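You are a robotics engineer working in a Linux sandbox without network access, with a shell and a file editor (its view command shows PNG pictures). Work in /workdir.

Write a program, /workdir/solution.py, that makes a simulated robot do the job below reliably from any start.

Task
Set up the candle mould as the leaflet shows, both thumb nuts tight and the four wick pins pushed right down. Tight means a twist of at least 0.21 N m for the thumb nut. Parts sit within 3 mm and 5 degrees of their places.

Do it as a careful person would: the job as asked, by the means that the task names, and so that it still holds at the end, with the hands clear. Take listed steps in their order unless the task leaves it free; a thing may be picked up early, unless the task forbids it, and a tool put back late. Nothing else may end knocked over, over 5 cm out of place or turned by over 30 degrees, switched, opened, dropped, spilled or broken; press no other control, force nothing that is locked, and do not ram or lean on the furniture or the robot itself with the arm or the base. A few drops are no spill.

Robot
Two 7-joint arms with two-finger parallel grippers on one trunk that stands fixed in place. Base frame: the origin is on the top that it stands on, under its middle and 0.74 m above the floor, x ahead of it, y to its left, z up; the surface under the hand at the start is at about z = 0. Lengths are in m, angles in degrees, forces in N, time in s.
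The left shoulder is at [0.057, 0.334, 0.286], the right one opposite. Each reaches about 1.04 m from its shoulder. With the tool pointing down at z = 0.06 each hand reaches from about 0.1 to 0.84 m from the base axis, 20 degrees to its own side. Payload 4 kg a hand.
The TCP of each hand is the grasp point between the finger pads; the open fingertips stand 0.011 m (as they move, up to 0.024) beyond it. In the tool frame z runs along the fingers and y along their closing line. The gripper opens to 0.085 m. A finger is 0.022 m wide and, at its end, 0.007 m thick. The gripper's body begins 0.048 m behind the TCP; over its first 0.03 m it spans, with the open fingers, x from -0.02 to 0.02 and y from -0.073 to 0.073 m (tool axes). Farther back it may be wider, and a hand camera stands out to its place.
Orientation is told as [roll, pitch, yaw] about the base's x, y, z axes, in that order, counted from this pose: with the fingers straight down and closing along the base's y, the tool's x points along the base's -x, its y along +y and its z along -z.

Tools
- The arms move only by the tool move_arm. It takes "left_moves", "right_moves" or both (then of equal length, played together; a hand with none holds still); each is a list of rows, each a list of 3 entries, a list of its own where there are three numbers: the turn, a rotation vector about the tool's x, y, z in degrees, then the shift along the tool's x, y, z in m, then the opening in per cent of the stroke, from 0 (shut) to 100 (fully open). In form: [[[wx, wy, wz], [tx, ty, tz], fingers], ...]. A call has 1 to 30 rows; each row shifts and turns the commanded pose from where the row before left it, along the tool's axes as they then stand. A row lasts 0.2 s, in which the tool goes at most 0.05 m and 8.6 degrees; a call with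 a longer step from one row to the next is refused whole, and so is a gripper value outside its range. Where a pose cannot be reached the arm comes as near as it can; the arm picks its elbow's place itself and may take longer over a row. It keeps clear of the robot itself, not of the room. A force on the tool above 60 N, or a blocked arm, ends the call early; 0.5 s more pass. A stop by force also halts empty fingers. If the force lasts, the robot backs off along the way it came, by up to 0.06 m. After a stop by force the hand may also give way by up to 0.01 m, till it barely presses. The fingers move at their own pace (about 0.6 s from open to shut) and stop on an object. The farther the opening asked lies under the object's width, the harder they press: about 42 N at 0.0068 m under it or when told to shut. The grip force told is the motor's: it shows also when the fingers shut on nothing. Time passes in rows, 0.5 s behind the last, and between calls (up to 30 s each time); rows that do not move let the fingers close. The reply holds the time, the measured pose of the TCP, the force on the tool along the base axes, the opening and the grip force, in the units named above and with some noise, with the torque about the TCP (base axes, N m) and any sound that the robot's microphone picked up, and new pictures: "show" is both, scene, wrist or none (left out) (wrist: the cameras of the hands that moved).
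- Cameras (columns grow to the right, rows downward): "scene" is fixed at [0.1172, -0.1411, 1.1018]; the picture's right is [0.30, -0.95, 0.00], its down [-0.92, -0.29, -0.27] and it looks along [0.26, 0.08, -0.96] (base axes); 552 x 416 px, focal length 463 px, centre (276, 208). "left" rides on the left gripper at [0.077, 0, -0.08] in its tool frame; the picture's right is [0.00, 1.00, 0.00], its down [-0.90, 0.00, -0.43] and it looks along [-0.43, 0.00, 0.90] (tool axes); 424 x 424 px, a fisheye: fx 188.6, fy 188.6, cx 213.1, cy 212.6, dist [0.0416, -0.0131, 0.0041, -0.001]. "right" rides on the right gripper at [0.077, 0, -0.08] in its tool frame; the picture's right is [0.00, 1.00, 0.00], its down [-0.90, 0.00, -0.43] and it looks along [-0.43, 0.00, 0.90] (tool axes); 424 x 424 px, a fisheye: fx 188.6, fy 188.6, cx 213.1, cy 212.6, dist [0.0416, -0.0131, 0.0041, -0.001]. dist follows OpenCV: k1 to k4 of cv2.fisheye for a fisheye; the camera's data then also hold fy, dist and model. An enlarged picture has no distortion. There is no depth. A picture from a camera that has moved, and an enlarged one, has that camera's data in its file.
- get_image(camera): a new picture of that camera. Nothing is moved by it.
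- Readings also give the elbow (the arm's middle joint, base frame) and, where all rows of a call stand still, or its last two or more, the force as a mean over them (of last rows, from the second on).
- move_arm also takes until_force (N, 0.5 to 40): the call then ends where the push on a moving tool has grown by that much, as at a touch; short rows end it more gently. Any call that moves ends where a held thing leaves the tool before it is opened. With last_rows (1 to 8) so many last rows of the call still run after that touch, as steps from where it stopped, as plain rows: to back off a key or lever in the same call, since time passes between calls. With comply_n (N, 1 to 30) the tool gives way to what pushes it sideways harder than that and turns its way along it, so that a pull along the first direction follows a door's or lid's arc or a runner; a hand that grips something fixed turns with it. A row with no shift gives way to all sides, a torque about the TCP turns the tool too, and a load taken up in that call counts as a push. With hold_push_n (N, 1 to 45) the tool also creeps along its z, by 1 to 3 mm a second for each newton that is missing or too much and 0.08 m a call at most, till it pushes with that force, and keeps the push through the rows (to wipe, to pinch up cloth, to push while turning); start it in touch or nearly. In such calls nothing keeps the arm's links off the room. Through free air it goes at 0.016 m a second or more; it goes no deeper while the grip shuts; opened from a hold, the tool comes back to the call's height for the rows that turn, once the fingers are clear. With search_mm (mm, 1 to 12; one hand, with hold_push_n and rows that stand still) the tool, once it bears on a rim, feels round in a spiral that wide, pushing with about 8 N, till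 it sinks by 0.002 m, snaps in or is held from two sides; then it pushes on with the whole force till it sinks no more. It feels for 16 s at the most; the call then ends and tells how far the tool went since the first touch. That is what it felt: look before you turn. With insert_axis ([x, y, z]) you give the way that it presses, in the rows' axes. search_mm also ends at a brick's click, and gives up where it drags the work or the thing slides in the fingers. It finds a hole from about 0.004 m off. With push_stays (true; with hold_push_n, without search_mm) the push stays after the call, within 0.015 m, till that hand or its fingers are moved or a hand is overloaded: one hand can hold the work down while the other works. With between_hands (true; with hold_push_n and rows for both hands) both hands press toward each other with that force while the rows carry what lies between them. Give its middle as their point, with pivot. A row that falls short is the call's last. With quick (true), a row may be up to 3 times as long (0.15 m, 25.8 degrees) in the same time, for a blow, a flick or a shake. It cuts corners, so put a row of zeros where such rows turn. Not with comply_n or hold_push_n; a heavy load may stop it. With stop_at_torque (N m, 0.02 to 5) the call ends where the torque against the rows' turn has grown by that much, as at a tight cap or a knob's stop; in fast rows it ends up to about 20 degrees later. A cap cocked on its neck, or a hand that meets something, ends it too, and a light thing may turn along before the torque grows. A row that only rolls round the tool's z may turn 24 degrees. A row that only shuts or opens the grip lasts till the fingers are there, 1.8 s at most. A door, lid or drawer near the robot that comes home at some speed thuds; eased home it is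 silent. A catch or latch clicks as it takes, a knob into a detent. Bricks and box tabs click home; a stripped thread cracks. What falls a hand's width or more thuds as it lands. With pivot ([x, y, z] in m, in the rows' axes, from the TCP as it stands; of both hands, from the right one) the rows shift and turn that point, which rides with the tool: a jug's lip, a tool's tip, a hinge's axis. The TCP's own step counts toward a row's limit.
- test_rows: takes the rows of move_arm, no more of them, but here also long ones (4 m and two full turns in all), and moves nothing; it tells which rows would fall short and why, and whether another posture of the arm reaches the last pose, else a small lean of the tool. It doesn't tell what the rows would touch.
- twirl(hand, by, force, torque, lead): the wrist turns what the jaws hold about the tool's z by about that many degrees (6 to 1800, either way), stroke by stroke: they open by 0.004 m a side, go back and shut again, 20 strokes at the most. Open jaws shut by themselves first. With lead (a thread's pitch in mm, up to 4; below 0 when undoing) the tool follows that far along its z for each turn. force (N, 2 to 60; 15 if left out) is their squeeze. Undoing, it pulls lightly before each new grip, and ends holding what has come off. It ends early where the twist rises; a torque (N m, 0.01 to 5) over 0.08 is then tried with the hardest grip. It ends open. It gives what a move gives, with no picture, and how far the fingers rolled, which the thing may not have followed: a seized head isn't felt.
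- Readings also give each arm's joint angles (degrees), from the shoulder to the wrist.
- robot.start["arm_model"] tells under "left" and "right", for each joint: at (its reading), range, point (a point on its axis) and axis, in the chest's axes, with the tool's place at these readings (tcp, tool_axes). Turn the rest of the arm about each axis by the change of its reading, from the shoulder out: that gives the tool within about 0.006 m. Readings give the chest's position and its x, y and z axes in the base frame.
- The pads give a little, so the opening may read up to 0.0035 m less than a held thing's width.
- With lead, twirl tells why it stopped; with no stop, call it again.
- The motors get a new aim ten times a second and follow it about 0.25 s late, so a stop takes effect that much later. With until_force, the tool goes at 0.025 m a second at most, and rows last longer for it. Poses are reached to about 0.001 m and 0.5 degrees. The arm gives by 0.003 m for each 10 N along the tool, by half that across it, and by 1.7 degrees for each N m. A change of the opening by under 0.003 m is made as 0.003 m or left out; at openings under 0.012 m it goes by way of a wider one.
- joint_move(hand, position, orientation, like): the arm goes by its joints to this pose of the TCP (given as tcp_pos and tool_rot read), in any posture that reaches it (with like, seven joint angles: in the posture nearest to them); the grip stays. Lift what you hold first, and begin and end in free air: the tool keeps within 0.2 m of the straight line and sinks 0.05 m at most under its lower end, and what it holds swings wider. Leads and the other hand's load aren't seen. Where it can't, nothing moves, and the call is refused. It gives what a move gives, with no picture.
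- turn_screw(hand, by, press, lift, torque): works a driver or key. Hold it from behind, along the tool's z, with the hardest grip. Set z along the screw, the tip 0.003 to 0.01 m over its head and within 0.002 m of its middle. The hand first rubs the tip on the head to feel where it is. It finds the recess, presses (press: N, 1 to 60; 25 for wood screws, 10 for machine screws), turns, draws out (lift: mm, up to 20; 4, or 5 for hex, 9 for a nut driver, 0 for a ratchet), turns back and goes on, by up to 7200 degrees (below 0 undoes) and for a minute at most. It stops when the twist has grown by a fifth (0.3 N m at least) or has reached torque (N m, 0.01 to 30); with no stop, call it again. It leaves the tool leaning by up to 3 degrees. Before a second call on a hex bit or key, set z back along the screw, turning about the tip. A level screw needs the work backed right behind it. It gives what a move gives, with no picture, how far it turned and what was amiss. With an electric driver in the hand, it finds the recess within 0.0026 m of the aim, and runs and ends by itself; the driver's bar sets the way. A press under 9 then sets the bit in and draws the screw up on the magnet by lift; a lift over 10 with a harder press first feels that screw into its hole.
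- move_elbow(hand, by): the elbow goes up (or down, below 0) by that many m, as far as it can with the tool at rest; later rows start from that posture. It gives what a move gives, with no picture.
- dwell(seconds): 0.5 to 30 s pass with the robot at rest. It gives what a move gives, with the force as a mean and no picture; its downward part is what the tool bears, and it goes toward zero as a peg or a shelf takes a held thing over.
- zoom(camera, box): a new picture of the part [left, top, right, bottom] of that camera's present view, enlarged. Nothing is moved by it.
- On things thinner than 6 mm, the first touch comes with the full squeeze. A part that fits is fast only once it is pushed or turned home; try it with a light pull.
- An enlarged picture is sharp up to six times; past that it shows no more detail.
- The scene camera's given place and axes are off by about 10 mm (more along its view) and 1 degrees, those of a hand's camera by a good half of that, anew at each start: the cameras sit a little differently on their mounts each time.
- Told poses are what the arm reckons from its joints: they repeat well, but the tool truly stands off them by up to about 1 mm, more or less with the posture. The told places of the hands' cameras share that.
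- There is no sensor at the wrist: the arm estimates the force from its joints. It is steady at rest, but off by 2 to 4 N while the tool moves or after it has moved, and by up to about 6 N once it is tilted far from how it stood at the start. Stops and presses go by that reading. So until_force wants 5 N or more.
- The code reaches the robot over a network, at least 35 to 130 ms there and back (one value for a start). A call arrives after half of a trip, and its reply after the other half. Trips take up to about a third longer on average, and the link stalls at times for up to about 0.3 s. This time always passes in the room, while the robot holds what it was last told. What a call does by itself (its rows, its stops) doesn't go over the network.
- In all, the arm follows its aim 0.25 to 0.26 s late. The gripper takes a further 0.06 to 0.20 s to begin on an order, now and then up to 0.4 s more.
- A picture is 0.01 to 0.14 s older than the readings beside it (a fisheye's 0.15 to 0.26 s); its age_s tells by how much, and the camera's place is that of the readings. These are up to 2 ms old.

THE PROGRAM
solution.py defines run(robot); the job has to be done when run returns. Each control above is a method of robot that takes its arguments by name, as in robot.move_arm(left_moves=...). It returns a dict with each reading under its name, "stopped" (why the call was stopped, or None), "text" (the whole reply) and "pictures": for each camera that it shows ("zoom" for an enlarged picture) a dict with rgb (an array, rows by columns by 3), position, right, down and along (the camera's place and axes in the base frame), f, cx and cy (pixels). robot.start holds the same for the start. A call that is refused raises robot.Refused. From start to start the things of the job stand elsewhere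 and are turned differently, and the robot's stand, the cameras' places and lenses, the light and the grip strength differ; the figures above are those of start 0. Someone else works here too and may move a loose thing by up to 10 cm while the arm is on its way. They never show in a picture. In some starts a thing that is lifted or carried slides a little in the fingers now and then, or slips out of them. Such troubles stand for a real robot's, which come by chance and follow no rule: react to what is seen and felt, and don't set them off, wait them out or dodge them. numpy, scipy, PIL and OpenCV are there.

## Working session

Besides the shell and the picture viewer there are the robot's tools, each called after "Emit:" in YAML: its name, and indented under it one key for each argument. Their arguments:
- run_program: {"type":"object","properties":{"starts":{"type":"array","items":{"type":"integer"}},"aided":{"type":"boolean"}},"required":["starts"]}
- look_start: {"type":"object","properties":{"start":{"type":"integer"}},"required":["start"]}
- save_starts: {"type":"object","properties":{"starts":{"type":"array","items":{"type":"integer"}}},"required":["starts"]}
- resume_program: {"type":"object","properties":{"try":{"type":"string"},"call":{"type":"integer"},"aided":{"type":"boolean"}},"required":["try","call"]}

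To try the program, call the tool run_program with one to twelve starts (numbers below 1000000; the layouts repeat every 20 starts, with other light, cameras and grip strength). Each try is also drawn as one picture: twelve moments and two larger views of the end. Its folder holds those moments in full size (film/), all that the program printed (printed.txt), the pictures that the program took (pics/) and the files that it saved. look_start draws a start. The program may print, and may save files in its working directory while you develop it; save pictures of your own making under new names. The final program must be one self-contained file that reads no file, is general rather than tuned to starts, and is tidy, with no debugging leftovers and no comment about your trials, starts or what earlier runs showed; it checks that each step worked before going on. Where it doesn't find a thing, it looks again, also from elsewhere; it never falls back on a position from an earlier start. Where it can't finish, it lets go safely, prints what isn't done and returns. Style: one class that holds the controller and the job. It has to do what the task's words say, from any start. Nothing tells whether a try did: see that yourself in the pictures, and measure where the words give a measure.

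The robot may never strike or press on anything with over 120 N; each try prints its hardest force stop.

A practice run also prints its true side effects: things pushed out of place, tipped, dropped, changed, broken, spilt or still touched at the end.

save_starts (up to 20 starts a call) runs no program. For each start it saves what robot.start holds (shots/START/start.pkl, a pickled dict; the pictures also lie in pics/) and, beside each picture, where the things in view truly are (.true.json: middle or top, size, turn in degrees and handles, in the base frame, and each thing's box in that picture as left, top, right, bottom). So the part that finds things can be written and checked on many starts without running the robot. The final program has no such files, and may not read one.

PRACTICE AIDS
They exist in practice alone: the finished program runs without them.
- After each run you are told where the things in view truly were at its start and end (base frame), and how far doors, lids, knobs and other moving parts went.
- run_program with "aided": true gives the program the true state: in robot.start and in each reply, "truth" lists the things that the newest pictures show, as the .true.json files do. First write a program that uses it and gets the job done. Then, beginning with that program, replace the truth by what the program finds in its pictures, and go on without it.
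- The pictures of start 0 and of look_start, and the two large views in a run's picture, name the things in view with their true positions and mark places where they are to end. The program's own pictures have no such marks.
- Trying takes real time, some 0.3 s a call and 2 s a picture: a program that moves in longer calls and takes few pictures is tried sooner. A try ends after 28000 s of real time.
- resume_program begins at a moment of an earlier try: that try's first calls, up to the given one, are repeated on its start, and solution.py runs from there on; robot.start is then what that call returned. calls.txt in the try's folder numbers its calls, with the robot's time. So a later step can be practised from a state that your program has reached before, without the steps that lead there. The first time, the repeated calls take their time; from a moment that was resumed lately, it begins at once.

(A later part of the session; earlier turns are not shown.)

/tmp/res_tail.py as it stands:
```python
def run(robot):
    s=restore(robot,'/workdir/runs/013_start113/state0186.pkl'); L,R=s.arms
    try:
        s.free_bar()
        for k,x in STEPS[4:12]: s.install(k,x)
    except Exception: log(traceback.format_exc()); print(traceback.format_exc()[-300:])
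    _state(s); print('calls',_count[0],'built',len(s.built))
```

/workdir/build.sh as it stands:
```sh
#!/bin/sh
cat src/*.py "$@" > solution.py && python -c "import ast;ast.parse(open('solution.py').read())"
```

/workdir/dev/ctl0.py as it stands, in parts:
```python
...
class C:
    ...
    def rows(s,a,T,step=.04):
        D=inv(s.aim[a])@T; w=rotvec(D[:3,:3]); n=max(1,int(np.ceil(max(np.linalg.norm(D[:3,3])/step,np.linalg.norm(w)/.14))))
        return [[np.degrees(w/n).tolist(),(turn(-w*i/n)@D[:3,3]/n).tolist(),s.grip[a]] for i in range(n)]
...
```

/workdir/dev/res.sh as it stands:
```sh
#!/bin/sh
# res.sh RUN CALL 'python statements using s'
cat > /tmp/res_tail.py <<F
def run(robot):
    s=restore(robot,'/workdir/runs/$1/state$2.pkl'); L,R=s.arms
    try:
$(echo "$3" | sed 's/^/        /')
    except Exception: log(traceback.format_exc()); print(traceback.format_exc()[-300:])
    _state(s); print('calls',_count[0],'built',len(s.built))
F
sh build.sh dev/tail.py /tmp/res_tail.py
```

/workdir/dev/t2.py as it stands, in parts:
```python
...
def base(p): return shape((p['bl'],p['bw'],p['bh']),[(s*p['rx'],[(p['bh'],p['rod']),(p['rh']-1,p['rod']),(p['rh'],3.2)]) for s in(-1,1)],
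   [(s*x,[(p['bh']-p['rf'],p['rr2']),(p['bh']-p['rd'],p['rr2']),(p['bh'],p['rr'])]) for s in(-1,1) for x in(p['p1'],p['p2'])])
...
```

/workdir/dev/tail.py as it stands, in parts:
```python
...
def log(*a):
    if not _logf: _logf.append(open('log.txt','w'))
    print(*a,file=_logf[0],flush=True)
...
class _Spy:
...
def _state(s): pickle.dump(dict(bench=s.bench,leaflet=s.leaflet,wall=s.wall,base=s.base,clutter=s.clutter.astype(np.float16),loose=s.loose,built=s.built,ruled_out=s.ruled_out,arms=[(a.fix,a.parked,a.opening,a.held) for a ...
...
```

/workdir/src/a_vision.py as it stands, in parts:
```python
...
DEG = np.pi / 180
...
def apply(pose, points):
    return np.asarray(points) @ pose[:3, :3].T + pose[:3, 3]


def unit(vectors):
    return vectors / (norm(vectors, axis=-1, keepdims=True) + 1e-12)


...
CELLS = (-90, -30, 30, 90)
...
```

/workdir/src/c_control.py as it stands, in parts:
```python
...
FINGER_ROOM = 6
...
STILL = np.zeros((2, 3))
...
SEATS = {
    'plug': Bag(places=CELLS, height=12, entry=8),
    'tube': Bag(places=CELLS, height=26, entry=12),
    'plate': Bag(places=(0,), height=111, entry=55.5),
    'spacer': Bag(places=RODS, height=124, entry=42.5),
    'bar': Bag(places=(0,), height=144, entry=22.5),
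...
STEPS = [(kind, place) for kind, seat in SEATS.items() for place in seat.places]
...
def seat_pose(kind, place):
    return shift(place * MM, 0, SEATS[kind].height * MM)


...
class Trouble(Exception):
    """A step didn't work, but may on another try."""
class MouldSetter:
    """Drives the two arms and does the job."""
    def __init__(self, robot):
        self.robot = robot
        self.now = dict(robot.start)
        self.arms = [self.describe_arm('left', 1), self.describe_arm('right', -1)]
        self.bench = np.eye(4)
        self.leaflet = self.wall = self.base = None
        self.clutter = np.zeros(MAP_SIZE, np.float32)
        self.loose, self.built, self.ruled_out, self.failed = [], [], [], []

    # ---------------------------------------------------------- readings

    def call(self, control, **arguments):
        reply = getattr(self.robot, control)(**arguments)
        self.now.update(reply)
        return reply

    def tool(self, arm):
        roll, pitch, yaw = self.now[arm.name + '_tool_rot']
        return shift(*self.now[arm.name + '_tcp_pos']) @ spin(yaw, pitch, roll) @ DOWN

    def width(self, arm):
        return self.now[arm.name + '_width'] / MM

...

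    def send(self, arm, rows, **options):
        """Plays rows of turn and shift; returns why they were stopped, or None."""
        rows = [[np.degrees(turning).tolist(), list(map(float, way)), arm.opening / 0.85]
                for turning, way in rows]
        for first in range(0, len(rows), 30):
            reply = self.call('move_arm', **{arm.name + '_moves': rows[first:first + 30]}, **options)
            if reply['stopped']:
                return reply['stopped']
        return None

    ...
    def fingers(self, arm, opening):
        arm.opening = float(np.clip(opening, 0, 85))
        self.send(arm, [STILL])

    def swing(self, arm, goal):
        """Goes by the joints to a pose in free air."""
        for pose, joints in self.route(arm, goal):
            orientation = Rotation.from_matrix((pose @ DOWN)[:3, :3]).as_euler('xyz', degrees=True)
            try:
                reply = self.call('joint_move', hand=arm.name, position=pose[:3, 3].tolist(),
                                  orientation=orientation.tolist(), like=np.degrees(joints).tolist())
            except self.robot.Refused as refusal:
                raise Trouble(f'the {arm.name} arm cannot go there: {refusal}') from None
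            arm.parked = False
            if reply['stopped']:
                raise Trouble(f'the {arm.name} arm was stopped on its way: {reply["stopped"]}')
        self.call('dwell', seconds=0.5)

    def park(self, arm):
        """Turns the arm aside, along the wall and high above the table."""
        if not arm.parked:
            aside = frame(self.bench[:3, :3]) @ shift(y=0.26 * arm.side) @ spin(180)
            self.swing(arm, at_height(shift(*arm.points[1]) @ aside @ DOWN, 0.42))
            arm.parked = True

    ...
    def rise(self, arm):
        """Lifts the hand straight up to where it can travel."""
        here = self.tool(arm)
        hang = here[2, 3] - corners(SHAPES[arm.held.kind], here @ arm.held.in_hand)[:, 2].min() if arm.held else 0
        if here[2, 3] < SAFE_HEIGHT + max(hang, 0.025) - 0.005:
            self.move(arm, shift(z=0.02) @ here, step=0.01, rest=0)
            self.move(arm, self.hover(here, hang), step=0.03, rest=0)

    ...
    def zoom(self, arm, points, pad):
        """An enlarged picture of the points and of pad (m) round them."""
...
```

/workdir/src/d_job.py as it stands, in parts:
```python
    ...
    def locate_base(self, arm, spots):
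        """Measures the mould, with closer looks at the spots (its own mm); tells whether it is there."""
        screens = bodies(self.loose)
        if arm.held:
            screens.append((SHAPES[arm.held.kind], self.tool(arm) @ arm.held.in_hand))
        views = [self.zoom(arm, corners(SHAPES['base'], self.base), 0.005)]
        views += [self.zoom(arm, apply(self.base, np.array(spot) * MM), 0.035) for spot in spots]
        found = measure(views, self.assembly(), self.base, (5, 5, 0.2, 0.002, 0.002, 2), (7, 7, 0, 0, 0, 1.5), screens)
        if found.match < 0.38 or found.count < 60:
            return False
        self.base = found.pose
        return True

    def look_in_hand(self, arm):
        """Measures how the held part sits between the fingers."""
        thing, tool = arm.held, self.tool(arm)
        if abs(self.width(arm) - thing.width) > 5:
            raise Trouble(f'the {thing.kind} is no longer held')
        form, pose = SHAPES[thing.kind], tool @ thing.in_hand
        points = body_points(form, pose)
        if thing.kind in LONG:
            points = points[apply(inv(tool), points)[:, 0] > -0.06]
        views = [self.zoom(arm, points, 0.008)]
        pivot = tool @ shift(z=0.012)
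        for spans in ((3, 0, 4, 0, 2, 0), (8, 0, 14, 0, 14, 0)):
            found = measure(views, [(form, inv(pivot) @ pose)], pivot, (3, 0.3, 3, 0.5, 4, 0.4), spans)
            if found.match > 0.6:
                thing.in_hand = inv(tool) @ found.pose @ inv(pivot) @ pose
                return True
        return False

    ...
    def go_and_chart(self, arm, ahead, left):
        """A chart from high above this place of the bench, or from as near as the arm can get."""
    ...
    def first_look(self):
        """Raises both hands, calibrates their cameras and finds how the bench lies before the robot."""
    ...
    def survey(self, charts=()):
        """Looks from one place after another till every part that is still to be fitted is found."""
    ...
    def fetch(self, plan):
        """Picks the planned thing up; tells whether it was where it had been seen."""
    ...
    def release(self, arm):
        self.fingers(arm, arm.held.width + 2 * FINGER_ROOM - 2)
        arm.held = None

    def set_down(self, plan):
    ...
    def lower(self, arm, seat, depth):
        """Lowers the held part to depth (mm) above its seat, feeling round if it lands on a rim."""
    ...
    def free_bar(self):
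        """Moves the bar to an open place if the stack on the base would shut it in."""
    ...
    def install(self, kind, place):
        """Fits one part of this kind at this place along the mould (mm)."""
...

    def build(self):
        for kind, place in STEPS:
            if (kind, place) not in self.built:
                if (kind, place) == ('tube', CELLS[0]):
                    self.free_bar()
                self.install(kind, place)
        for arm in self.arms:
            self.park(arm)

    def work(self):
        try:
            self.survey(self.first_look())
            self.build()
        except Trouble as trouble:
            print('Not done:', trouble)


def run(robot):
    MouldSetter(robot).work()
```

```bash
cd /workdir && tail -2 runs/014_start113/calls.txt; ls runs/014_start113/state*; grep -v "^      #" runs/014_start113/log.txt | cut -c1-130 | sed -n '1,22p'; sh dev/res.sh 014_start113 0413 "seat=seat_pose('nut',-137.5)
plan=s.choose([t for t in s.loose if t.kind=='nut'],s.base@seat); a=plan.arm
s.fetch(plan); turned=seat@plan.put.turned; s.aim(plan,turned)
s.lower(a,turned,14.5)
def H(): log('   H',(inv(s.base@turned)@s.tool(a)@a.held.in_hand)[:3,3]*1000,'T',[round(x,3) for x in s.now[a.name+'_wrist_torque']],'j7',s.now[a.name+'_joint angles'][6])
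H(); _state(s); s.look_in_hand(a)
for k in range(3):
    s.send(a,[((0,0,10*DEG),(0,0,0))]*4+[STILL]*2,hold_push_n=4); H()
for k in range(6):
    r=s.call('twirl',hand=a.name,by=[360,720,1800,1800,720,360][k],force=20,torque=0.32,lead=1.25); log(r['text'][-420:] if k==0 else '',[x for x in r if not x.startswith(('left','right'))] if k==0 else ''); H(); s.zoom(a,apply(s.base@seat,(0,0,0.012)),0.03)"
```

```text
412 728.4 s move_arm
413 729.4 s move_arm
runs/014_start113/state0236.pkl
runs/014_start113/state0261.pkl
runs/014_start113/state0286.pkl
runs/014_start113/state0311.pkl
runs/014_start113/state0339.pkl
runs/014_start113/state0361.pkl
runs/014_start113/state0385.pkl
runs/014_start113/state0413.pkl
  plan 1s None
  plan 1s right cost 1.8 pick 1.0 put 0.0 w20 tilt 0 bar at [187.  192.2   0. ]
  plan 1s right cost 6.3 pick 4.2 put 1.0 w20 tilt 0 bar at [468.3  53.4  11.7]
  plan 1s left cost 2.1 pick 0.0 put 0.0 w20 tilt 0 bar at [ 228.  -167.7    0. ]
  plan 1s left cost 6.1 pick 4.2 put 0.0 w20 tilt 0 bar at [468.3  53.4  11.7]
  plan 0s right cost 0.8 pick 0.0 put 0.0 w20 tilt 0 bar at [186.8 272.2   0. ]
  plan 1s right cost 5.3 pick 4.2 put 0.0 w20 tilt 0 bar at [468.3  53.4  11.7]
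    fit locate #190 [-1.8 -0.   0.6][ 0.5  0.6 -0.3] m0.91 n770
    fit locate #195 [ 0.3 -0.1 -0.3][-0.1 -0.3  0. ] m0.83 n582
  fetch 38s True
    fit look_in_hand #204 [-1.6  0.4  3.1][-0.1  1.1  0.4] m0.80 n144
  plan 2s left cost 1.4 pick 0.0 put 0.0 w40 tilt 0 tube at [376.4 388.7   0. ]
    fit locate #215 [ 1.1  0.8 -0.4][ 0.  0. -0.] m0.92 n235
    fit locate #218 [-0.   0.4 -0.2][-0.  0.  0.] m0.97 n249
  fetch 25s True
    fit look_in_hand #225 [-3.1 -0.1  1.9][-0.4  2.   0. ] m0.66 n135
    fit locate_base #226 [ 0.8  0.7 -0.1][-0.  -0.  -0.1] m0.56 n575
    fit locate_base #229 [ 0.2  0.4 -0. ][-0.   0.   0.4] m0.61 n372
  lower 10s [-0.1 -0.6 -1.6][-0.   0.2 -0. ]
  install 60s =========== tube -90 done at call 236, t 447, real 447
  plan 2s left cost 0.6 pick 0.0 put 0.0 w40 tilt 0 tube at [529.6 416.5   0. ]
    fit locate #240 [ 1.3  0.5 -0.3][ 0.  0. -0.] m0.92 n232
```

Emit:
resume_program:
  try: "014_start113"
  call: 413
  aided: true

```text
start 113: the program ran to its end; ended at 752 s after 16 calls; force stops 0; side effects: mould nut0 is still touched; picture: runs/015_start113/film.png
truly, at the start (base frame, m): mould base middle [0.392, 0.076, 0.083], turned -92.0 degrees; silicone plug middle [0.17, 0.105, 0.013], turned 102.0 degrees; mould tube middle [0.378, 0.389, 0.045], turned 7.0 degrees; wick pin middle [0.441, -0.192, 0.084], turned -90.0 degrees; silicone plug middle [0.182, 0.35, 0.013], turned -161.0 degrees; mould tube middle [0.532, 0.417, 0.045], turned 14.0 degrees; wick pin middle [0.441, -0.231, 0.084], turned -90.0 degrees; silicone plug middle [0.305, 0.463, 0.013], turned 166.0 degrees; mould tube middle [0.268, 0.334, 0.045], turned 105.0 degrees; wick pin middle [0.441, -0.27, 0.084], turned -90.0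 degrees; silicone plug middle [0.345, 0.316, 0.013], turned -99.0 degrees; mould tube middle [0.45, 0.455, 0.045], turned 122.0 degrees; wick pin middle [0.442, -0.309, 0.084], turned -90.0 degrees; pouring plate middle [0.255, 0.05, 0.019], turned -90.0 degrees; pin guide bar middle [0.469, 0.053, 0.017], turned -91.0 degrees; spacer middle [0.343, -0.335, 0.01], turned -42.0 degrees
truly, at the end (base frame, m): mould base middle [0.392, 0.076, 0.083], turned -92.0 degrees; silicone plug middle [0.39, 0.045, 0.025], turned 150.0 degrees; mould tube middle [0.388, -0.015, 0.071], turned 5.0 degrees; wick pin middle [0.438, -0.19, 0.083], turned -90.0 degrees; silicone plug middle [0.395, 0.165, 0.025], turned 176.0 degrees; mould tube middle [0.39, 0.045, 0.071], turned 12.0 degrees; wick pin middle [0.441, -0.229, 0.084], turned -68.0 degrees; silicone plug middle [0.393, 0.105, 0.025], turned 154.0 degrees; mould tube middle [0.395, 0.165, 0.071], turned 62.0 degrees; wick pin middle [0.441, -0.267, 0.084], turned -140.0 degrees; silicone plug middle [0.388, -0.015, 0.025], turned -93.0 degrees; mould tube middle [0.393, 0.105, 0.071], turned 110.0 degrees; wick pin middle [0.442, -0.309, 0.084], turned -90.0 degrees; pouring plate middle [0.391, 0.075, 0.118], turned -92.0 degrees; pin guide bar middle [0.392, 0.076, 0.14], turned 88.0 degrees; spacer middle [0.353, -0.339, 0.01], turned -55.0 degrees
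)
                                                ~~~~~^^^^^^^^^^^^^
  File "solution.py", line 1460, in g
    try: r=f(self,*a,**k)
           ~^^^^^^^^^^^^^
  File "solution.py", line 1280, in aim
    raise Trouble('the mould is not where it was')
<run_path>.Trouble: the mould is not where it was

calls 429 built 12
```

View /workdir/runs/015_start113/film.png

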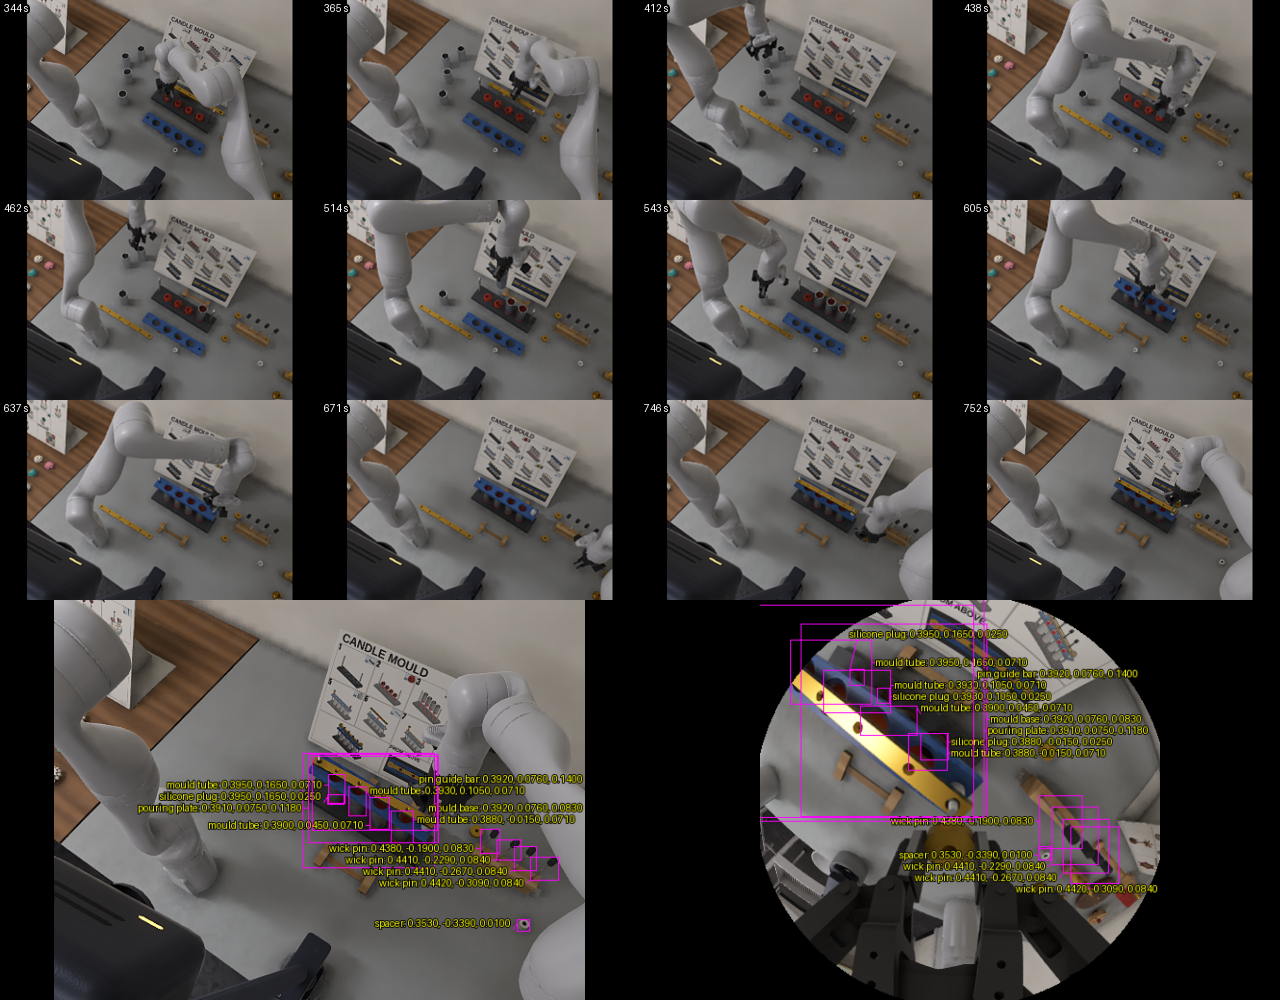

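```bash
cd /workdir && cut -c1-200 runs/015_start113/log.txt | head -24; diff <(cut -d' ' -f1-4 runs/014_start113/calls.txt) <(cut -d' ' -f1-4 runs/015_start113/calls.txt) | head -5; sed -n '360,386p' runs/015_start113/calls.txt | tr '\n' ';'; echo;  sed -n '360,386p' runs/014_start113/calls.txt | tr '\n' ';'
```

```text
  plan 2s right cost 0.3 pick 0.0 put 0.0 w30 tilt 0 nut at [ 362.3 -159.2    0. ]
      #414 t730 move_ r  [391.1  75.5 221.7] [ -0.1  -1.2 -92.1] F[ 1.1  1.9 -1.2] w41.7 g0  stops so far: 1
      #415 t732 joint r  [ 361.8 -159.4  224.8] [  -0.3    0.2 -150. ] F[-0.7  1.3 -0.2] w41.7 g0  stops so far: 1
    fit locate #417 [ 1.9 -1.9 -0.1][0. 0. 0.] m0.85 n128
      #418 t734 move_ r  [ 364.5 -161.1  224.8] [   0.2    0.1 -149.9] F[-1.4  1.4 -1. ] w41.7 g0  stops so far: 1
      #419 t742 move_ r until=9 [ 364.2 -162.2   53.5] [   0.3    0.  -150.4] F[ 0.4  1.4 -0.7] w41.7 g0  stops so far: 1
    fit locate #420 [-0.2 -0.  -0.1][-0.  0. -0.] m0.81 n119
      #421 t744 move_ r until=9 [ 364.1 -161.    29.1] [  -0.2   -0.1 -149.9] F[ 1.6  1.7 -0.1] w41.7 g0  stops so far: 1
      #422 t746 move_ r  [ 364.2 -160.9   29.1] [  -0.2   -0.1 -149.9] F[ 1.8  1.7 -0.1] w29.1 g26  stops so far: 1
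      #423 t747 move_ r  [ 364.  -161.2   49.4] [  -0.2    0.  -149.9] F[ 1.6  1.  -2.1] w29.1 g26  stops so far: 1
      #424 t749 move_ r  [ 365.2 -160.5  229.9] [  -0.2   -0.3 -149.9] F[ 0.3  1.9 -1.4] w29.1 g26  stops so far: 1
  fetch 24s True
      #425 t750 joint r  [387.  -62.2 228.9] [   0.3    0.1 -142.2] F[-0.1  1.3 -1.8] w29.1 g26  stops so far: 1
    fit look_in_hand #427 [0.  0.9 2.8][-0.3 -2.3 -0. ] m0.81 n109
    fit locate_base #428 [ 0.3 -1.   0. ][-0.  -0.  -0.3] m0.36 n360
!! aim: Trouble the mould is not where it was
Traceback (most recent call last):
  File "solution.py", line 1492, in run
    s.fetch(plan); turned=seat@plan.put.turned; s.aim(plan,turned)
                                                ~~~~~^^^^^^^^^^^^^
  File "solution.py", line 1460, in g
    try: r=f(self,*a,**k)
           ~^^^^^^^^^^^^^
  File "solution.py", line 1280, in aim
211,413c211,429
< 211 406.7 s joint_move
< 212 407.8 s dwell
< 213 411.8 s joint_move
< 214 412.8 s dwell
360 643.3 s move_arm;361 644.2 s move_arm;362 646.3 s move_arm;363 653.3 s joint_move;364 654.3 s dwell;365 658.9 s joint_move;366 659.9 s dwell;367 659.9 s zoom;368 660.9 s move_arm;369 668.4 s move_arm;370 668.5 s zoom;371 670.8 s move_arm;372 671.8 s move_arm;373 672.9 s move_arm;374 674.0 s move_arm;375 676.9 s joint_move;376 677.9 s dwell;377 678.0 s zoom;378 678.1 s zoom;379 678.2 s zoom;380 681.1 s move_arm;381 682.5 s move_arm;382 686.3 s move_arm;383 687.5 s move_arm;384 688.4 s move_arm;385 689.3 s move_arm;386 690.6 s move_arm;
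360 643.9 s move_arm;361 644.8 s move_arm;362 646.9 s move_arm;363 653.9 s joint_move;364 654.9 s dwell;365 659.4 s joint_move;366 660.5 s dwell;367 660.5 s zoom;368 661.4 s move_arm;369 669.0 s move_arm;370 669.0 s zoom;371 671.4 s move_arm;372 672.5 s move_arm;373 673.7 s move_arm;374 675.4 s move_arm;375 680.2 s joint_move;376 681.2 s dwell;377 681.3 s zoom;378 681.4 s zoom;379 681.5 s zoom;380 684.4 s move_arm;381 685.8 s move_arm;382 690.1 s move_arm;383 691.0 s move_arm;384 692.0 s move_arm;385 692.9 s move_arm;386 694.6 s move_arm;
```

```bash
cd /workdir
python - <<'E'
p='src/c_control.py'; s=open(p).read()
s=s.replace('''            reply = self.call('move_arm', **{arm.name + '_moves': rows[first:first + 30]}, **options)
''','''            reply = self.call('move_arm', **{arm.name + '_moves': rows[first:first + 30]}, **options)
            self.check_grip(arm)
''')
s=s.replace('''            arm.parked = False
            if reply['stopped']:
''','''            arm.parked = False
            self.check_grip(arm)
            if reply['stopped']:
''')
s=s.replace('''    def send(self''','''    def check_grip(self, arm):
        thing = arm.held
        if thing and (self.width(arm) < thing.width - 6 or 'left the tool' in (self.now['stopped'] or '')):
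            arm.held, self.stale = None, True
            raise Trouble(f'the {thing.kind} has slipped out')

    def send(self''')
s=s.replace("self.loose, self.built, self.ruled_out, self.failed = [], [], [], []\n","self.loose, self.built, self.ruled_out, self.failed = [], [], [], []\n        self.stale = False\n")
open(p,'w').write(s)
p='src/d_job.py'; s=open(p).read()
s=s.replace('''        self.fingers(arm, arm.held.width + 2 * FINGER_ROOM - 2)
        arm.held = None
''','''        thing, arm.held = arm.held, None
        self.fingers(arm, thing.width + 2 * FINGER_ROOM - 2)
''')
s=s.replace('''        if abs(self.width(arm) - thing.width) > 5:
            raise Trouble(f'the {thing.kind} is no longer held')
''','''        self.check_grip(arm)
''')
s=s.replace("if found.match < 0.38 or","if found.match < 0.33 or")
a=s.index('    def build('); b=s.index('    def work(')
s=s[:a]+'''    def build(self):
        for kind, place in STEPS:
            for _ in range(4):
                if (kind, place) not in self.built:
                    try:
                        if (kind, place) == ('tube', CELLS[0]):
                            self.free_bar()
                        self.install(kind, place)
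                    except Trouble:
                        if any(arm.held for arm in self.arms):
                            raise
                        for arm in self.arms:
                            self.rise(arm)
                        self.survey()
            if (kind, place) not in self.built:
                raise Trouble(f'{kind} {place}')
        for arm in self.arms:
            self.park(arm)

'''+s[b:]
open(p,'w').write(s)
E
cat > dev/x_nut.py <<'E'
def tighten(s,a,turned):
    s.lower(a,turned,14.5)
    held=a.held
    def H(): log('   H',(inv(s.base@turned)@s.tool(a)@held.in_hand)[:3,3]*1000,'T',[round(x,3) for x in s.now[a.name+'_wrist_torque']],'j7',s.now[a.name+'_joint angles'][6])
    H(); s.look_in_hand(a)
    if len(s.built)==12:
        for k in range(3):
            s.send(a,[((0,0,10*DEG),(0,0,0))]*4+[STILL]*2,hold_push_n=4); H()
    a.held=None
    for k in range(7):
        r=s.call('twirl',hand=a.name,by=[360,720,1800,1800,720,360,360][k],force=20,torque=0.32,lead=1.25); H(); s.zoom(a,apply(s.base@turned,(0,0,0.012)),0.03)
        if k==0: log([x for x in r if not x.startswith(('left','right'))])
        if k>1 and 'rolled' in r['text'] and ('tight' in r['text'] or 'twist' in r['text']) and held.__dict__.setdefault('n',[]).append(1) is None and len(held.n)>1: break
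    s.fingers(a,45)
MouldSetter.tighten=tighten
def drops(s):
    s.survey(s.first_look()); _state(s); rng=np.random.default_rng(int(os.getcwd()[-2:]) if os.getcwd()[-2:].isdigit() else 0)
    for kind in ('plug','tube','spacer','nut','pin','plug','tube','spacer','nut','pin','plug'):
        things=[t for t in s.loose if t.kind==kind]
        try:
            plan=s.plan(things,s.base@seat_pose(kind,SEATS[kind].places[1]),True); a=plan.arm
            if not s.fetch(plan): s.rise(a); continue
            s.look_in_hand(a); a.held=None
            here=s.tool(a); way=unit((s.base[:3,3]-here[:3,3]-(0.13,0,0))*(1,1,0))*0.03; way=here[:3,:3].T@way
            s.call('move_arm',**{a.name+'_moves':[[[0,0,0],way.tolist(),0 if k<2 else 70] for k in range(4)]}); a.opening=60
            s.call('dwell',seconds=2); log('DROPPED',kind,s.tool(a)[:3,3]*1000)
        except Trouble:
            for a in s.arms: a.held=None; s.fingers(a,60); s.rise(a)
    L,R=s.arms; _state(s)
    for arm,x,y in [(L,-0.22,0.15),(L,-0.06,0.4),(L,-0.1,0.08),(L,-0.34,0),(R,-0.22,-0.15),(R,-0.06,-0.42),(R,0.02,-0.22)]:
        s.fingers(arm,85); s.go_and_chart(arm,x,y)
    for a in s.arms: s.park(a)
    r=s.robot.get_image(camera='scene'); pickle.dump(r['truth'],open('truth.pkl','wb'))
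    for box in ([0,0,276,276],[276,0,552,276],[0,140,276,416],[276,140,552,416]): s.robot.zoom(camera='scene',box=box)
_run=run
def run(robot):
    log(os.getcwd())
    n=robot.start['truth']; base=[t for t in n if t['name']=='mould base'][0]['centre']
    if min(norm(np.array(base[:2])-p) for p in((.354,.138),(.356,.035)))>0.004: return _run(robot)
    pickle.dump({k:v for k,v in robot.start.items()},open('start.pkl','wb'))
    try: drops(MouldSetter(_Spy(robot)))
    except Exception: log(traceback.format_exc())
E
sh build.sh dev/tail.py dev/x_nut.py
```

```text
(no output)
```

Emit:
run_program:
  starts: [106,110,118,111]
  aided: true

```text
start 106: the program ran to its end; ended at 456 s after 277 calls; force stops 0; side effects: mould nut1 was dropped, not set down; mould nut0 was dropped, not set down; mould tube1 was dropped, not set down; mould tube3 was dropped, not set down; picture: runs/016_start106/film.png
truly, at the start (base frame, m): mould base middle [0.354, 0.139, 0.083], turned -93.0 degrees; silicone plug middle [0.144, 0.387, 0.013], turned -135.0 degrees; mould tube middle [0.224, 0.407, 0.045], turned 127.0 degrees; wick pin middle [0.441, -0.142, 0.084], turned -90.0 degrees; silicone plug middle [0.274, 0.341, 0.013], turned -93.0 degrees; mould tube middle [0.385, 0.365, 0.045], turned -97.0 degrees; wick pin middle [0.441, -0.181, 0.084], turned -90.0 degrees; silicone plug middle [0.114, 0.229, 0.013], turned -152.0 degrees; mould tube middle [0.373, 0.467, 0.045], turned -70.0 degrees; wick pin middle [0.441, -0.22, 0.084], turned -90.0 degrees; silicone plug middle [0.561, 0.426, 0.013], turned 127.0 degrees; mould tube middle [0.483, 0.336, 0.045], turned 95.0 degrees; wick pin middle [0.441, -0.259, 0.084], turned -90.0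 degrees; pouring plate middle [0.255, 0.1, 0.019], turned -90.0 degrees; pin guide bar middle [0.462, 0.104, 0.017], turned -93.0 degrees; spacer middle [0.209, -0.336, 0.01], turned -97.0 degrees
truly, at the end (base frame, m): mould base middle [0.354, 0.139, 0.083], turned -93.0 degrees; silicone plug middle [0.144, 0.387, 0.013], turned -135.0 degrees; mould tube middle [0.224, 0.407, 0.045], turned 127.0 degrees; wick pin middle [0.441, -0.142, 0.084], turned -90.0 degrees; silicone plug middle [0.274, 0.341, 0.013], turned -93.0 degrees; mould tube middle [0.319, 0.357, 0.02], turned 162.0 degrees; wick pin middle [0.441, -0.181, 0.084], turned -90.0 degrees; silicone plug middle [0.114, 0.229, 0.013], turned -152.0 degrees; mould tube middle [0.373, 0.467, 0.045], turned -70.0 degrees; wick pin middle [0.441, -0.22, 0.084], turned -90.0 degrees; silicone plug middle [0.6, 0.463, 0.013], turned -97.0 degrees; mould tube middle [0.522, 0.436, 0.02], turned 73.0 degrees; wick pin middle [0.441, -0.259, 0.084], turned -90.0 degrees; pouring plate middle [0.254, 0.1, 0.019], turned -90.0 degrees; pin guide bar middle [0.462, 0.104, 0.017], turned -93.0 degrees; spacer middle [0.215, -0.226, 0.01], turned -74.0 degrees

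start 110: the program ran to its end; ended at 455 s after 283 calls; force stops 0; side effects: mould tube0 was dropped, not set down; mould nut0 was dropped, not set down; mould tube1 was dropped, not set down; mould nut1 was dropped, not set down; picture: runs/016_start110/film.png
truly, at the start (base frame, m): mould base middle [0.356, 0.035, 0.083], turned -87.0 degrees; silicone plug middle [0.431, 0.349, 0.013], turned 18.0 degrees; mould tube middle [0.322, 0.267, 0.045], turned 55.0 degrees; wick pin middle [0.441, -0.192, 0.084], turned -90.0 degrees; silicone plug middle [0.184, 0.062, 0.013], turned -87.0 degrees; mould tube middle [0.33, 0.372, 0.045], turned 98.0 degrees; wick pin middle [0.441, -0.231, 0.084], turned -90.0 degrees; silicone plug middle [0.485, 0.42, 0.013], turned 75.0 degrees; mould tube middle [0.565, 0.315, 0.045], turned 92.0 degrees; wick pin middle [0.441, -0.27, 0.084], turned -90.0 degrees; silicone plug middle [0.4, 0.275, 0.013], turned 149.0 degrees; mould tube middle [0.171, 0.329, 0.045], turned -99.0 degrees; wick pin middle [0.442, -0.309, 0.084], turned -90.0 degrees; pouring plate middle [0.255, 0.05, 0.019], turned -90.0 degrees; pin guide bar middle [0.475, 0.05, 0.017], turned -90.0 degrees; spacer middle [0.164, -0.088, 0.01], turned 19.0 degrees
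truly, at the end (base frame, m): mould base middle [0.356, 0.035, 0.083], turned -87.0 degrees; silicone plug middle [0.433, 0.352, 0.013], turned 26.0 degrees; mould tube middle [0.328, 0.128, 0.039], turned 84.0 degrees; wick pin middle [0.441, -0.192, 0.084], turned -90.0 degrees; silicone plug middle [0.301, -0.029, 0.02], turned -81.0 degrees; mould tube middle [0.325, 0.229, 0.03], turned 22.0 degrees; wick pin middle [0.441, -0.231, 0.084], turned -90.0 degrees; silicone plug middle [0.513, 0.298, 0.019], turned 115.0 degrees; mould tube middle [0.565, 0.315, 0.045], turned 92.0 degrees; wick pin middle [0.441, -0.27, 0.084], turned -90.0 degrees; silicone plug middle [0.187, 0.294, 0.02], turned -62.0 degrees; mould tube middle [0.17, 0.33, 0.045], turned -99.0 degrees; wick pin middle [0.442, -0.309, 0.084], turned -90.0 degrees; pouring plate middle [0.255, 0.05, 0.019], turned -90.0 degrees; pin guide bar middle [0.475, 0.05, 0.017], turned -90.0 degrees; spacer middle [0.185, -0.084, 0.01], turned -84.0 degrees

start 118: the program ran to its end; ended at 3634 s after 1994 calls; force stops 0; side effects: none; picture: runs/016_start118/film.png
truly, at the start (base frame, m): mould base middle [0.354, 0.058, 0.083], turned -89.0 degrees; silicone plug middle [0.151, 0.284, 0.013], turned -141.0 degrees; mould tube middle [0.161, 0.411, 0.045], turned 85.0 degrees; wick pin middle [0.441, -0.142, 0.084], turned -90.0 degrees; silicone plug middle [0.341, 0.388, 0.013], turned -57.0 degrees; mould tube middle [0.466, 0.347, 0.045], turned -169.0 degrees; wick pin middle [0.441, -0.181, 0.084], turned -90.0 degrees; silicone plug middle [0.157, 0.008, 0.013], turned 78.0 degrees; mould tube middle [0.414, 0.431, 0.045], turned 74.0 degrees; wick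 pin middle [0.441, -0.22, 0.084], turned -90.0 degrees; silicone plug middle [0.532, 0.364, 0.013], turned -125.0 degrees; mould tube middle [0.255, 0.338, 0.045], turned -156.0 degrees; wick pin middle [0.441, -0.259, 0.084], turned -90.0 degrees; pouring plate middle [0.255, 0.1, 0.019], turned -90.0 degrees; pin guide bar middle [0.475, 0.1, 0.017], turned -90.0 degrees; spacer middle [0.538, -0.179, 0.01], turned 147.0 degrees
truly, at the end (base frame, m): mould base middle [0.354, 0.058, 0.083], turned -89.0 degrees; silicone plug middle [0.352, 0.147, 0.025], turned 169.0 degrees; mould tube middle [0.352, 0.147, 0.071], turned 17.0 degrees; wick pin middle [0.441, -0.142, 0.084], turned -90.0 degrees; silicone plug middle [0.356, -0.033, 0.025], turned -66.0 degrees; mould tube middle [0.356, -0.033, 0.071], turned -177.0 degrees; wick pin middle [0.441, -0.181, 0.084], turned -90.0 degrees; silicone plug middle [0.355, 0.027, 0.025], turned 129.0 degrees; mould tube middle [0.355, 0.027, 0.071], turned 66.0 degrees; wick pin middle [0.441, -0.22, 0.084], turned -90.0 degrees; silicone plug middle [0.353, 0.087, 0.025], turned 156.0 degrees; mould tube middle [0.354, 0.087, 0.071], turned -175.0 degrees; wick pin middle [0.441, -0.259, 0.084], turned -90.0 degrees; pouring plate middle [0.354, 0.057, 0.117], turned -89.0 degrees; pin guide bar middle [0.354, 0.057, 0.149], turned -89.0 degrees; spacer middle [0.351, 0.195, 0.134], turned -161.0 degrees
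Not done: pin -90
built 14

start 111: the program ran to its end; ended at 575 s after 353 calls; force stops 0; side effects: mould plate is still touched; picture: runs/016_start111/film.png
truly, at the start (base frame, m): mould base middle [0.366, -0.022, 0.083], turned -89.0 degrees; silicone plug middle [0.268, 0.232, 0.013], turned 139.0 degrees; mould tube middle [0.527, 0.263, 0.045], turned 113.0 degrees; wick pin middle [0.441, -0.292, 0.084], turned -90.0 degrees; silicone plug middle [0.23, 0.152, 0.013], turned 54.0 degrees; mould tube middle [0.211, 0.358, 0.045], turned -56.0 degrees; wick pin middle [0.441, -0.331, 0.084], turned -90.0 degrees; silicone plug middle [0.397, 0.282, 0.013], turned -74.0 degrees; mould tube middle [0.312, 0.326, 0.045], turned -100.0 degrees; wick pin middle [0.442, -0.37, 0.084], turned -90.0 degrees; silicone plug middle [0.133, 0.193, 0.013], turned 69.0 degrees; mould tube middle [0.398, 0.211, 0.045], turned -124.0 degrees; wick pin middle [0.442, -0.409, 0.084], turned -90.0 degrees; pouring plate middle [0.201, -0.051, 0.015], turned 58.0 degrees; pin guide bar middle [0.475, -0.05, 0.017], turned -90.0 degrees; spacer middle [0.4, -0.306, 0.01], turned -78.0 degrees
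truly, at the end (base frame, m): mould base middle [0.378, -0.022, 0.083], turned -86.0 degrees; silicone plug middle [0.371, 0.067, 0.025], turned 144.0 degrees; mould tube middle [0.376, 0.008, 0.071], turned 109.0 degrees; silicone plug middle [0.381, -0.052, 0.025], turned 8.0 degrees; mould tube middle [0.371, 0.066, 0.071], turned -56.0 degrees; silicone plug middle [0.385, -0.112, 0.025], turned -121.0 degrees; mould tube middle [0.38, -0.052, 0.071], turned -106.0 degrees; silicone plug middle [0.375, 0.007, 0.025], turned 13.0 degrees; mould tube middle [0.385, -0.112, 0.071], turned 160.0 degrees; pouring plate middle [0.365, -0.02, 0.181], turned 89.0 degrees; pin guide bar middle [0.475, -0.05, 0.017], turned -90.0 degrees; spacer middle [0.4, -0.306, 0.01], turned -78.0 degrees; spacer middle [0.497, -0.255, 0.01], turned -104.0 degrees; thumb nut middle [0.353, -0.264, 0.008], turned -168.0 degrees; mould leaflet middle [0.634, -0.05, 0.133], turned -90.0 degrees
Not done: the plate does not go in
built 8
```

```bash
cd /workdir; L=runs/016_start118/log.txt; n=$(grep -n "=========== bar" $L | cut -d: -f1); sed -n "$((n+12)),$((n+48))p" $L | cut -c1-420 | sed 's/  */ /g'
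```

```text
 fetch 25s True
 #402 t708 joint r [358.9 -80.7 228.7] [ 0. 0. -138.3] F[-1.4 -1.2 -2.2] w29.2 g44 
 fit look_in_hand #404 [-1.2 0.8 1.2][-0.2 -1. -0. ] m0.83 n116
 fit locate_base #405 [ 0.1 0.4 -0.2][ 0. -0. 0.1] m0.69 n732
 #407 t713 move_ r until=9 [359.4 -79.1 203.7] [ -0.1 1.3 -138.4] F[-0.2 -0.7 0.6] w29.2 g44 
 #408 t714 move_ r until=9 [359.6 -78.9 198.8] [ -0.5 1. -138.4] F[-0.9 1.4 0.3] w29.2 g44 
 #409 t715 move_ r until=7 [359.1 -78.5 193.5] [ -0.2 0.8 -137.9] F[-0.4 0.3 -2.3] w29.2 g44 stopped in row 5 (right hand): the force on the tool changed by as much as was asked; the commanded pose now lies on the row's lin
 lower 16s [-0.1 -0.6 10.3][ 0. -0.2 0.3]
 H [-0.1 -0.6 10.3] T [-0.11, -0.13, 0.02] j7 1.3
 fit look_in_hand #410 [ 0.2 -0. -0.1][ 0.1 -0.8 0. ] m0.90 n123
 #411 t718 move_ r hold_=4 [359.1 -80.5 189.1] [ -0.4 0.5 -178.2] F[-4. -5.9 2.9] w29.2 g44 
 H [ 1.5 -0.4 6. ] T [-0.16, -0.17, 0.12] j7 -35.8
 #412 t720 move_ r hold_=4 [358.7 -81.3 189. ] [ -0.3 0.2 141.7] F[-3.8 -6.5 4.3] w29.2 g44 
 H [ 1.8 -1.1 5.9] T [-0.39, 0.07, 0.03] j7 -72.6
 #413 t722 move_ r hold_=4 [358. -82.1 188.8] [ -0.2 -0.2 101.5] F[-2.6 -5.5 2.6] w29.2 g43 
 H [ 1.6 -1.4 5.7] T [-0.54, 0.17, -0.01] j7 -109.1
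 #414 t755 twirl r by=360 force=20 torqu=0.32 lead=1.25 [357.2 -80.7 187.5] [ -1.5 -0.4 101.5] F[-1.4 -1.7 -1.2] w44.3 g0 fingers rolled: 360.0 strokes: 4
 H [ 0.7 -2.7 4.4] T [0.18, -0.09, -0.13] j7 -95.7
['stopped', 'text', 'time_s', 'chest position', 'chest axes', 'fingers rolled', 'strokes', 'truth', 'pictures']
 #416 t817 twirl r by=720 force=20 torqu=0.32 lead=1.25 [357.3 -80.6 186.4] [ -1.3 -0.5 101.7] F[-1. -1. -1.2] w44.3 g0 fingers rolled: 720.0 strokes: 6
 H [ 0.6 -2.8 3.3] T [-0.01, -0.19, 0.01] j7 -94.6
 #418 t882 twirl r by=1800 force=20 torqu=0.32 lead=1.25 [357. -80.3 184.4] [ 0.6 -1.2 -7.9] F[ 0.5 -0.1 0.1] w44.1 g0 fingers rolled: 830.0 strokes: 6
 H [-1. -0.5 1.4] T [0.05, 0.1, 0.11] j7 -175.0
 #420 t923 twirl r by=1800 force=20 torqu=0.32 lead=1.25 [357.1 -79.9 184.2] [ -1.3 0.5 116. ] F[ 0.1 -1.4 -1.3] w44.1 g0 the twist at the wrist rose to the torque asked for fingers rolled: 271.0 strokes: 4
 H [ 0.9 -3.1 1.1] T [0.15, 0.02, 0.0] j7 -82.1
 #422 t935 twirl r by=720 force=20 torqu=0.32 lead=1.25 [357.3 -80.3 184.3] [ -1.5 0.6 104.6] F[-0.8 -0.9 -0.9] w44.7 g0 the twist at the wrist rose to the torque asked for fingers rolled: 3.0 strokes: 2
 H [ 0.6 -2.6 1.2] T [0.11, -0.02, 0.02] j7 -92.5
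 #424 t936 move_ r [357.3 -80.3 184.3] [ -1.5 0.6 104.6] F[-0.8 -1. -0.9] w44.7 g0 
 #425 t937 move_ r [357. -80.2 204.7] [ -1.5 0.5 104.5] F[-0.4 0.3 -1.8] w44.7 g0 
 #426 t938 move_ r [357.2 -80.4 225.3] [ -1.5 0.5 104.6] F[-1.4 -0.3 -1. ] w44.7 g0 
 install 1281s =========== nut -137.5 done at call 426, t 938, real 2397
 plan 1s right cost 4.5 pick 3.5 put 0.0 w30 tilt 0 nut at [ 354.5 -159.2 0. ]
 #427 t940 move_ r [357.4 -80.5 224.8] [ -1.5 0.6 104.6] F[-1.3 -0.3 -0.9] w41.6 g0 
 #428 t943 joint r [ 354.4 -158.8 225.1] [ 0. 0.1 90.3] F[-1.7 0.4 -1.8] w41.6 g0 
 fit locate #430 [ 1. -1.1 -0.1][0. 0. 0.] m0.81 n121
 #431 t945 move_ r [ 355.5 -160.7 224.9] [ 0.1 0.1 89.7] F[-2. 0.9 -1.1] w41.6 g0 
 #432 t953 move_ r until=9 [ 356.3 -160.2 54. ] [ 0. -0.3 89.8] F[ 0.1 -1.3 1.7] w41.6 g0 
```

```bash
cd /workdir && L=runs/016_start118/log.txt; n=$(grep -n "=========== nut -137" $L | cut -d: -f1); sed -n "$((n+15)),$((n+66))p" $L | sed 's/  */ /g; s/; the commanded pose.*//; s/force=20 torqu=0.32 lead=1.25//' | cut -c1-200; grep -c "!! fetch" $L; grep "====" $L | tail -4;  grep "!!" $L | sort | uniq -c
```

```text
 fit locate_base #441 [-0.6 -1.3 0.1][ 0. -0. -0.1] m0.59 n564
 #443 t972 move_ r until=9 [350.9 194.6 203.9] [ -0.2 0.9 -118.2] F[-1.5 -1. -0.1] w28.8 g44 
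 #444 t973 move_ r until=9 [352.4 194.9 199. ] [ -0.5 0.5 -118.5] F[-2. -0.4 -1.3] w28.8 g44 
 #445 t975 move_ r until=7 [351.4 196. 189.9] [ -0.5 0.7 -118.4] F[-3. 1.8 0.4] w28.8 g44 stopped in row 6 (right hand): the force on the tool changed by as much as was asked
 lower 24s [-0.9 -1.3 6.3][-0.2 0. -0.1]
 H [-0.9 -1.3 6.3] T [0.04, -0.25, 0.04] j7 0.7
 fit look_in_hand #446 [ 0.1 0.4 -0.1][-0.1 -1.2 -0. ] m0.93 n125
 #447 t997 twirl r by=360  [351. 195.7 189.2] [-0.2 -0.8 62. ] F[-1.1 -0.8 0.2] w44.3 g0 fingers rolled: 360.0 strokes: 3
 H [-2.9 -2.7 5.7] T [0.01, -0.14, 0.02] j7 -165.0
['stopped', 'text', 'time_s', 'chest position', 'chest axes', 'fingers rolled', 'strokes', 'truth', 'pictures']
 #449 t1055 twirl r by=720  [350.7 195.4 186.8] [-1. -0.6 61.7] F[-2.2 -1.3 -0.1] w44.3 g0 fingers rolled: 720.0 strokes: 5
 H [-2.4 -2.3 3.3] T [0.14, -0.35, 0.03] j7 -166.9
 #451 t1127 twirl r by=1800  [351. 196.1 184.3] [-0.1 0.4 71.5] F[-0.6 -1.4 -0.1] w44.1 g0 fingers rolled: 890.0 strokes: 6
 H [-2.4 -3.1 0.8] T [0.12, -0.1, 0.06] j7 -158.2
 #453 t1163 twirl r by=1800  [350.9 195.6 183.4] [ 0.5 -0.1 -126.1] F[-0.8 -1.6 0.6] w44.1 g0 the twist at the wrist rose to the torque asked for fingers rolled: 181.0 strokes: 4
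 H [ 0.5 -0.8 -0.1] T [0.23, -0.17, 0.04] j7 -12.7
 #455 t1175 twirl r by=720  [350.7 195.3 183.2] [ 0.2 -0.2 -136.6] F[-2.7 -0.4 -0.3] w44.7 g0 the twist at the wrist rose to the torque asked for fingers rolled: 2.0 strokes: 2
 H [ 1.1 -1.3 -0.3] T [-0.06, -0.37, -0.11] j7 -21.9
 #457 t1176 move_ r [350.7 195.3 183.2] [ 0.2 -0.2 -136.6] F[-2.8 -0.4 -0.3] w44.7 g0 
 #458 t1177 move_ r [350.9 195.3 203.9] [ 0.2 -0.2 -136.6] F[-1.6 -0.4 -2.7] w44.7 g0 
 #459 t1178 move_ r [350. 195.8 224.6] [ 0.2 -0.2 -136.6] F[-0.8 -0.5 -2. ] w44.7 g0 
 install 1026s =========== nut 137.5 done at call 459, t 1178, real 3423
 plan 4s right cost 0.5 pick 0.0 put 0.0 w14 tilt 0 pin at [ 441.9 -140.9 6. ]
 #460 t1183 move_ r [350.2 195.7 224.6] [ 0.2 -0.2 -136.6] F[-0.8 -0.6 -1.3] w25.6 g0 
 #461 t1187 joint r [ 442.3 -140.6 225.2] [ 0.1 -0.2 -110. ] F[-2. 0.3 -2.1] w25.6 g0 
 fit locate #463 [ 1.3 -0.4 -0. ][ 0. 0.1 -0. ] m0.32 n42
 fetch 11s False
 #464 t1190 move_ l [ 63.4 587.3 419.5] [ 0. -0.1 -179.9] F[ 1.9 -0.2 -0.1] w84.8 g0 
 #465 t1193 joint r [ 366.4 -518. 392.6] [ 0.3 -0.1 -144.7] F[-0.4 -1. -1.7] w25.6 g0 
 #466 t1196 joint r [ 64.1 -594.2 419.7] [ 0.2 -0.1 -179.5] F[-0.5 -0.9 -0.8] w25.6 g0 
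 #468 t1203 joint l [253.4 249.9 420.2] [ 0. -0.1 45.4] F[1. 1. 0.2] w84.8 g0 
 #477 t1207 move_ r [ 64.4 -594.3 419.6] [ 0.1 -0.1 -179.5] F[-0.3 -0.9 -0.7] w84.8 g0 
 #478 t1213 joint l [ 63.1 587.6 420.2] [ 0.1 0.1 -179.6] F[ 0.5 -0.4 -0.4] w84.8 g0 
 #480 t1221 joint r [254.5 -49.7 420.4] [ -0.1 -0.3 -44.9] F[ 0.5 -2. 0.1] w84.8 g0 
 #489 t1224 move_ r [254.7 -49.9 420.3] [ -0.1 -0.2 -45. ] F[ 0.5 -2. 0.1] w84.8 g0 
 #490 t1228 joint r [ 416.2 -319.2 420. ] [ 0.1 0. -44.8] F[-1.3 0.5 0.3] w84.8 g0 
NUT {'name': 'thumb nut', 'centre': [0.358, -0.08, 0.161], 'size': [0.03, 0.03, 0.016], 'yaw': 83.0, 'tilt': 0, 'foot_top_z': [0.153, 0.169]}
 #499 t1232 move_ l [ 63.4 587.5 420.2] [ 0.1 0.1 -179.7] F[ 0.4 -0.6 -0.4] w84.8 g0 
 #500 t1236 joint r [ 64.3 -594.3 419.8] [ 0.1 0.2 -179.6] F[ 0.6 -0.8 -0.9] w84.8 g0 
 #502 t1242 joint l [412.3 500.8 419.3] [ 0.3 0. 45.5] F[-0.7 0.3 0.6] w84.8 g0 
 take_stock 22s 4 charts True base [353.6 57.5 0. ][-0. -0. 91.7] pin[ 442.8 -140.7]1.74 pin[ 443. -179.7]1.69 pin[ 443.4 -219.5]1.60 pin[462.1 -15.8]1.27
 plan 3s left cost 0.6 pick 0.0 put 0.0 w14 tilt 0 pin at [462.1 -15.8 6. ]
 #511 t1271 move_ l [412.2 500.8 420.1] [ 0.3 -0.1 45.5] F[-0.6 0.1 0.7] w26.5 g0 
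 #512 t1275 joint l [461.9 -15.7 224.9] [ 0. 0.2 49.9] F[-0.3 0.4 1.1] w26.5 g0 
 fit locate #514 [3. 6.8 0. ][-0. 0. 0.] m0.12 n19
 fetch 27s False
 #515 t1278 move_ l [462.1 -15.8 224.9] [ 0. 0.1 50.2] F[ 0.2 -0.1 0.8] w85.3 g0 
 #516 t1281 joint l [253. 250.8 420.1] [ 0. 0.1 45.5] F[ 0.7 -1.2 1.4] w85.3 g0 
 #525 t1284 move_ r [ 64.6 -594.4 419.8] [ 0.1 0.2 -179.6] F[ 0.3 -1. -0.4] w84.8 g0 
 #526 t1290 joint l [ 63.1 587.1 419.7] [ 0.1 0.2 -179.6] F[ 0.7 -1.1 0.1] w85.3 g0 
 #528 t1298 joint r [255.1 -50.1 420.5] [ -0.1 -0.2 -44.8] F[-1.1 -1.5 0. ] w84.8 g0 
 #537 t1302 move_ r [254.7 -50. 420.1] [ -0.1 -0.2 -44.9] F[-1.5 -1.1 0.1] w84.8 g0 
0
  install 74s =========== spacer 137.5 done at call 362, t 643, real 1028
  install 88s =========== bar 0 done at call 390, t 679, real 1116
  install 1281s =========== nut -137.5 done at call 426, t 938, real 2397
  install 1026s =========== nut 137.5 done at call 459, t 1178, real 3423
      4 !! install: Trouble a pin could not be fitted
```

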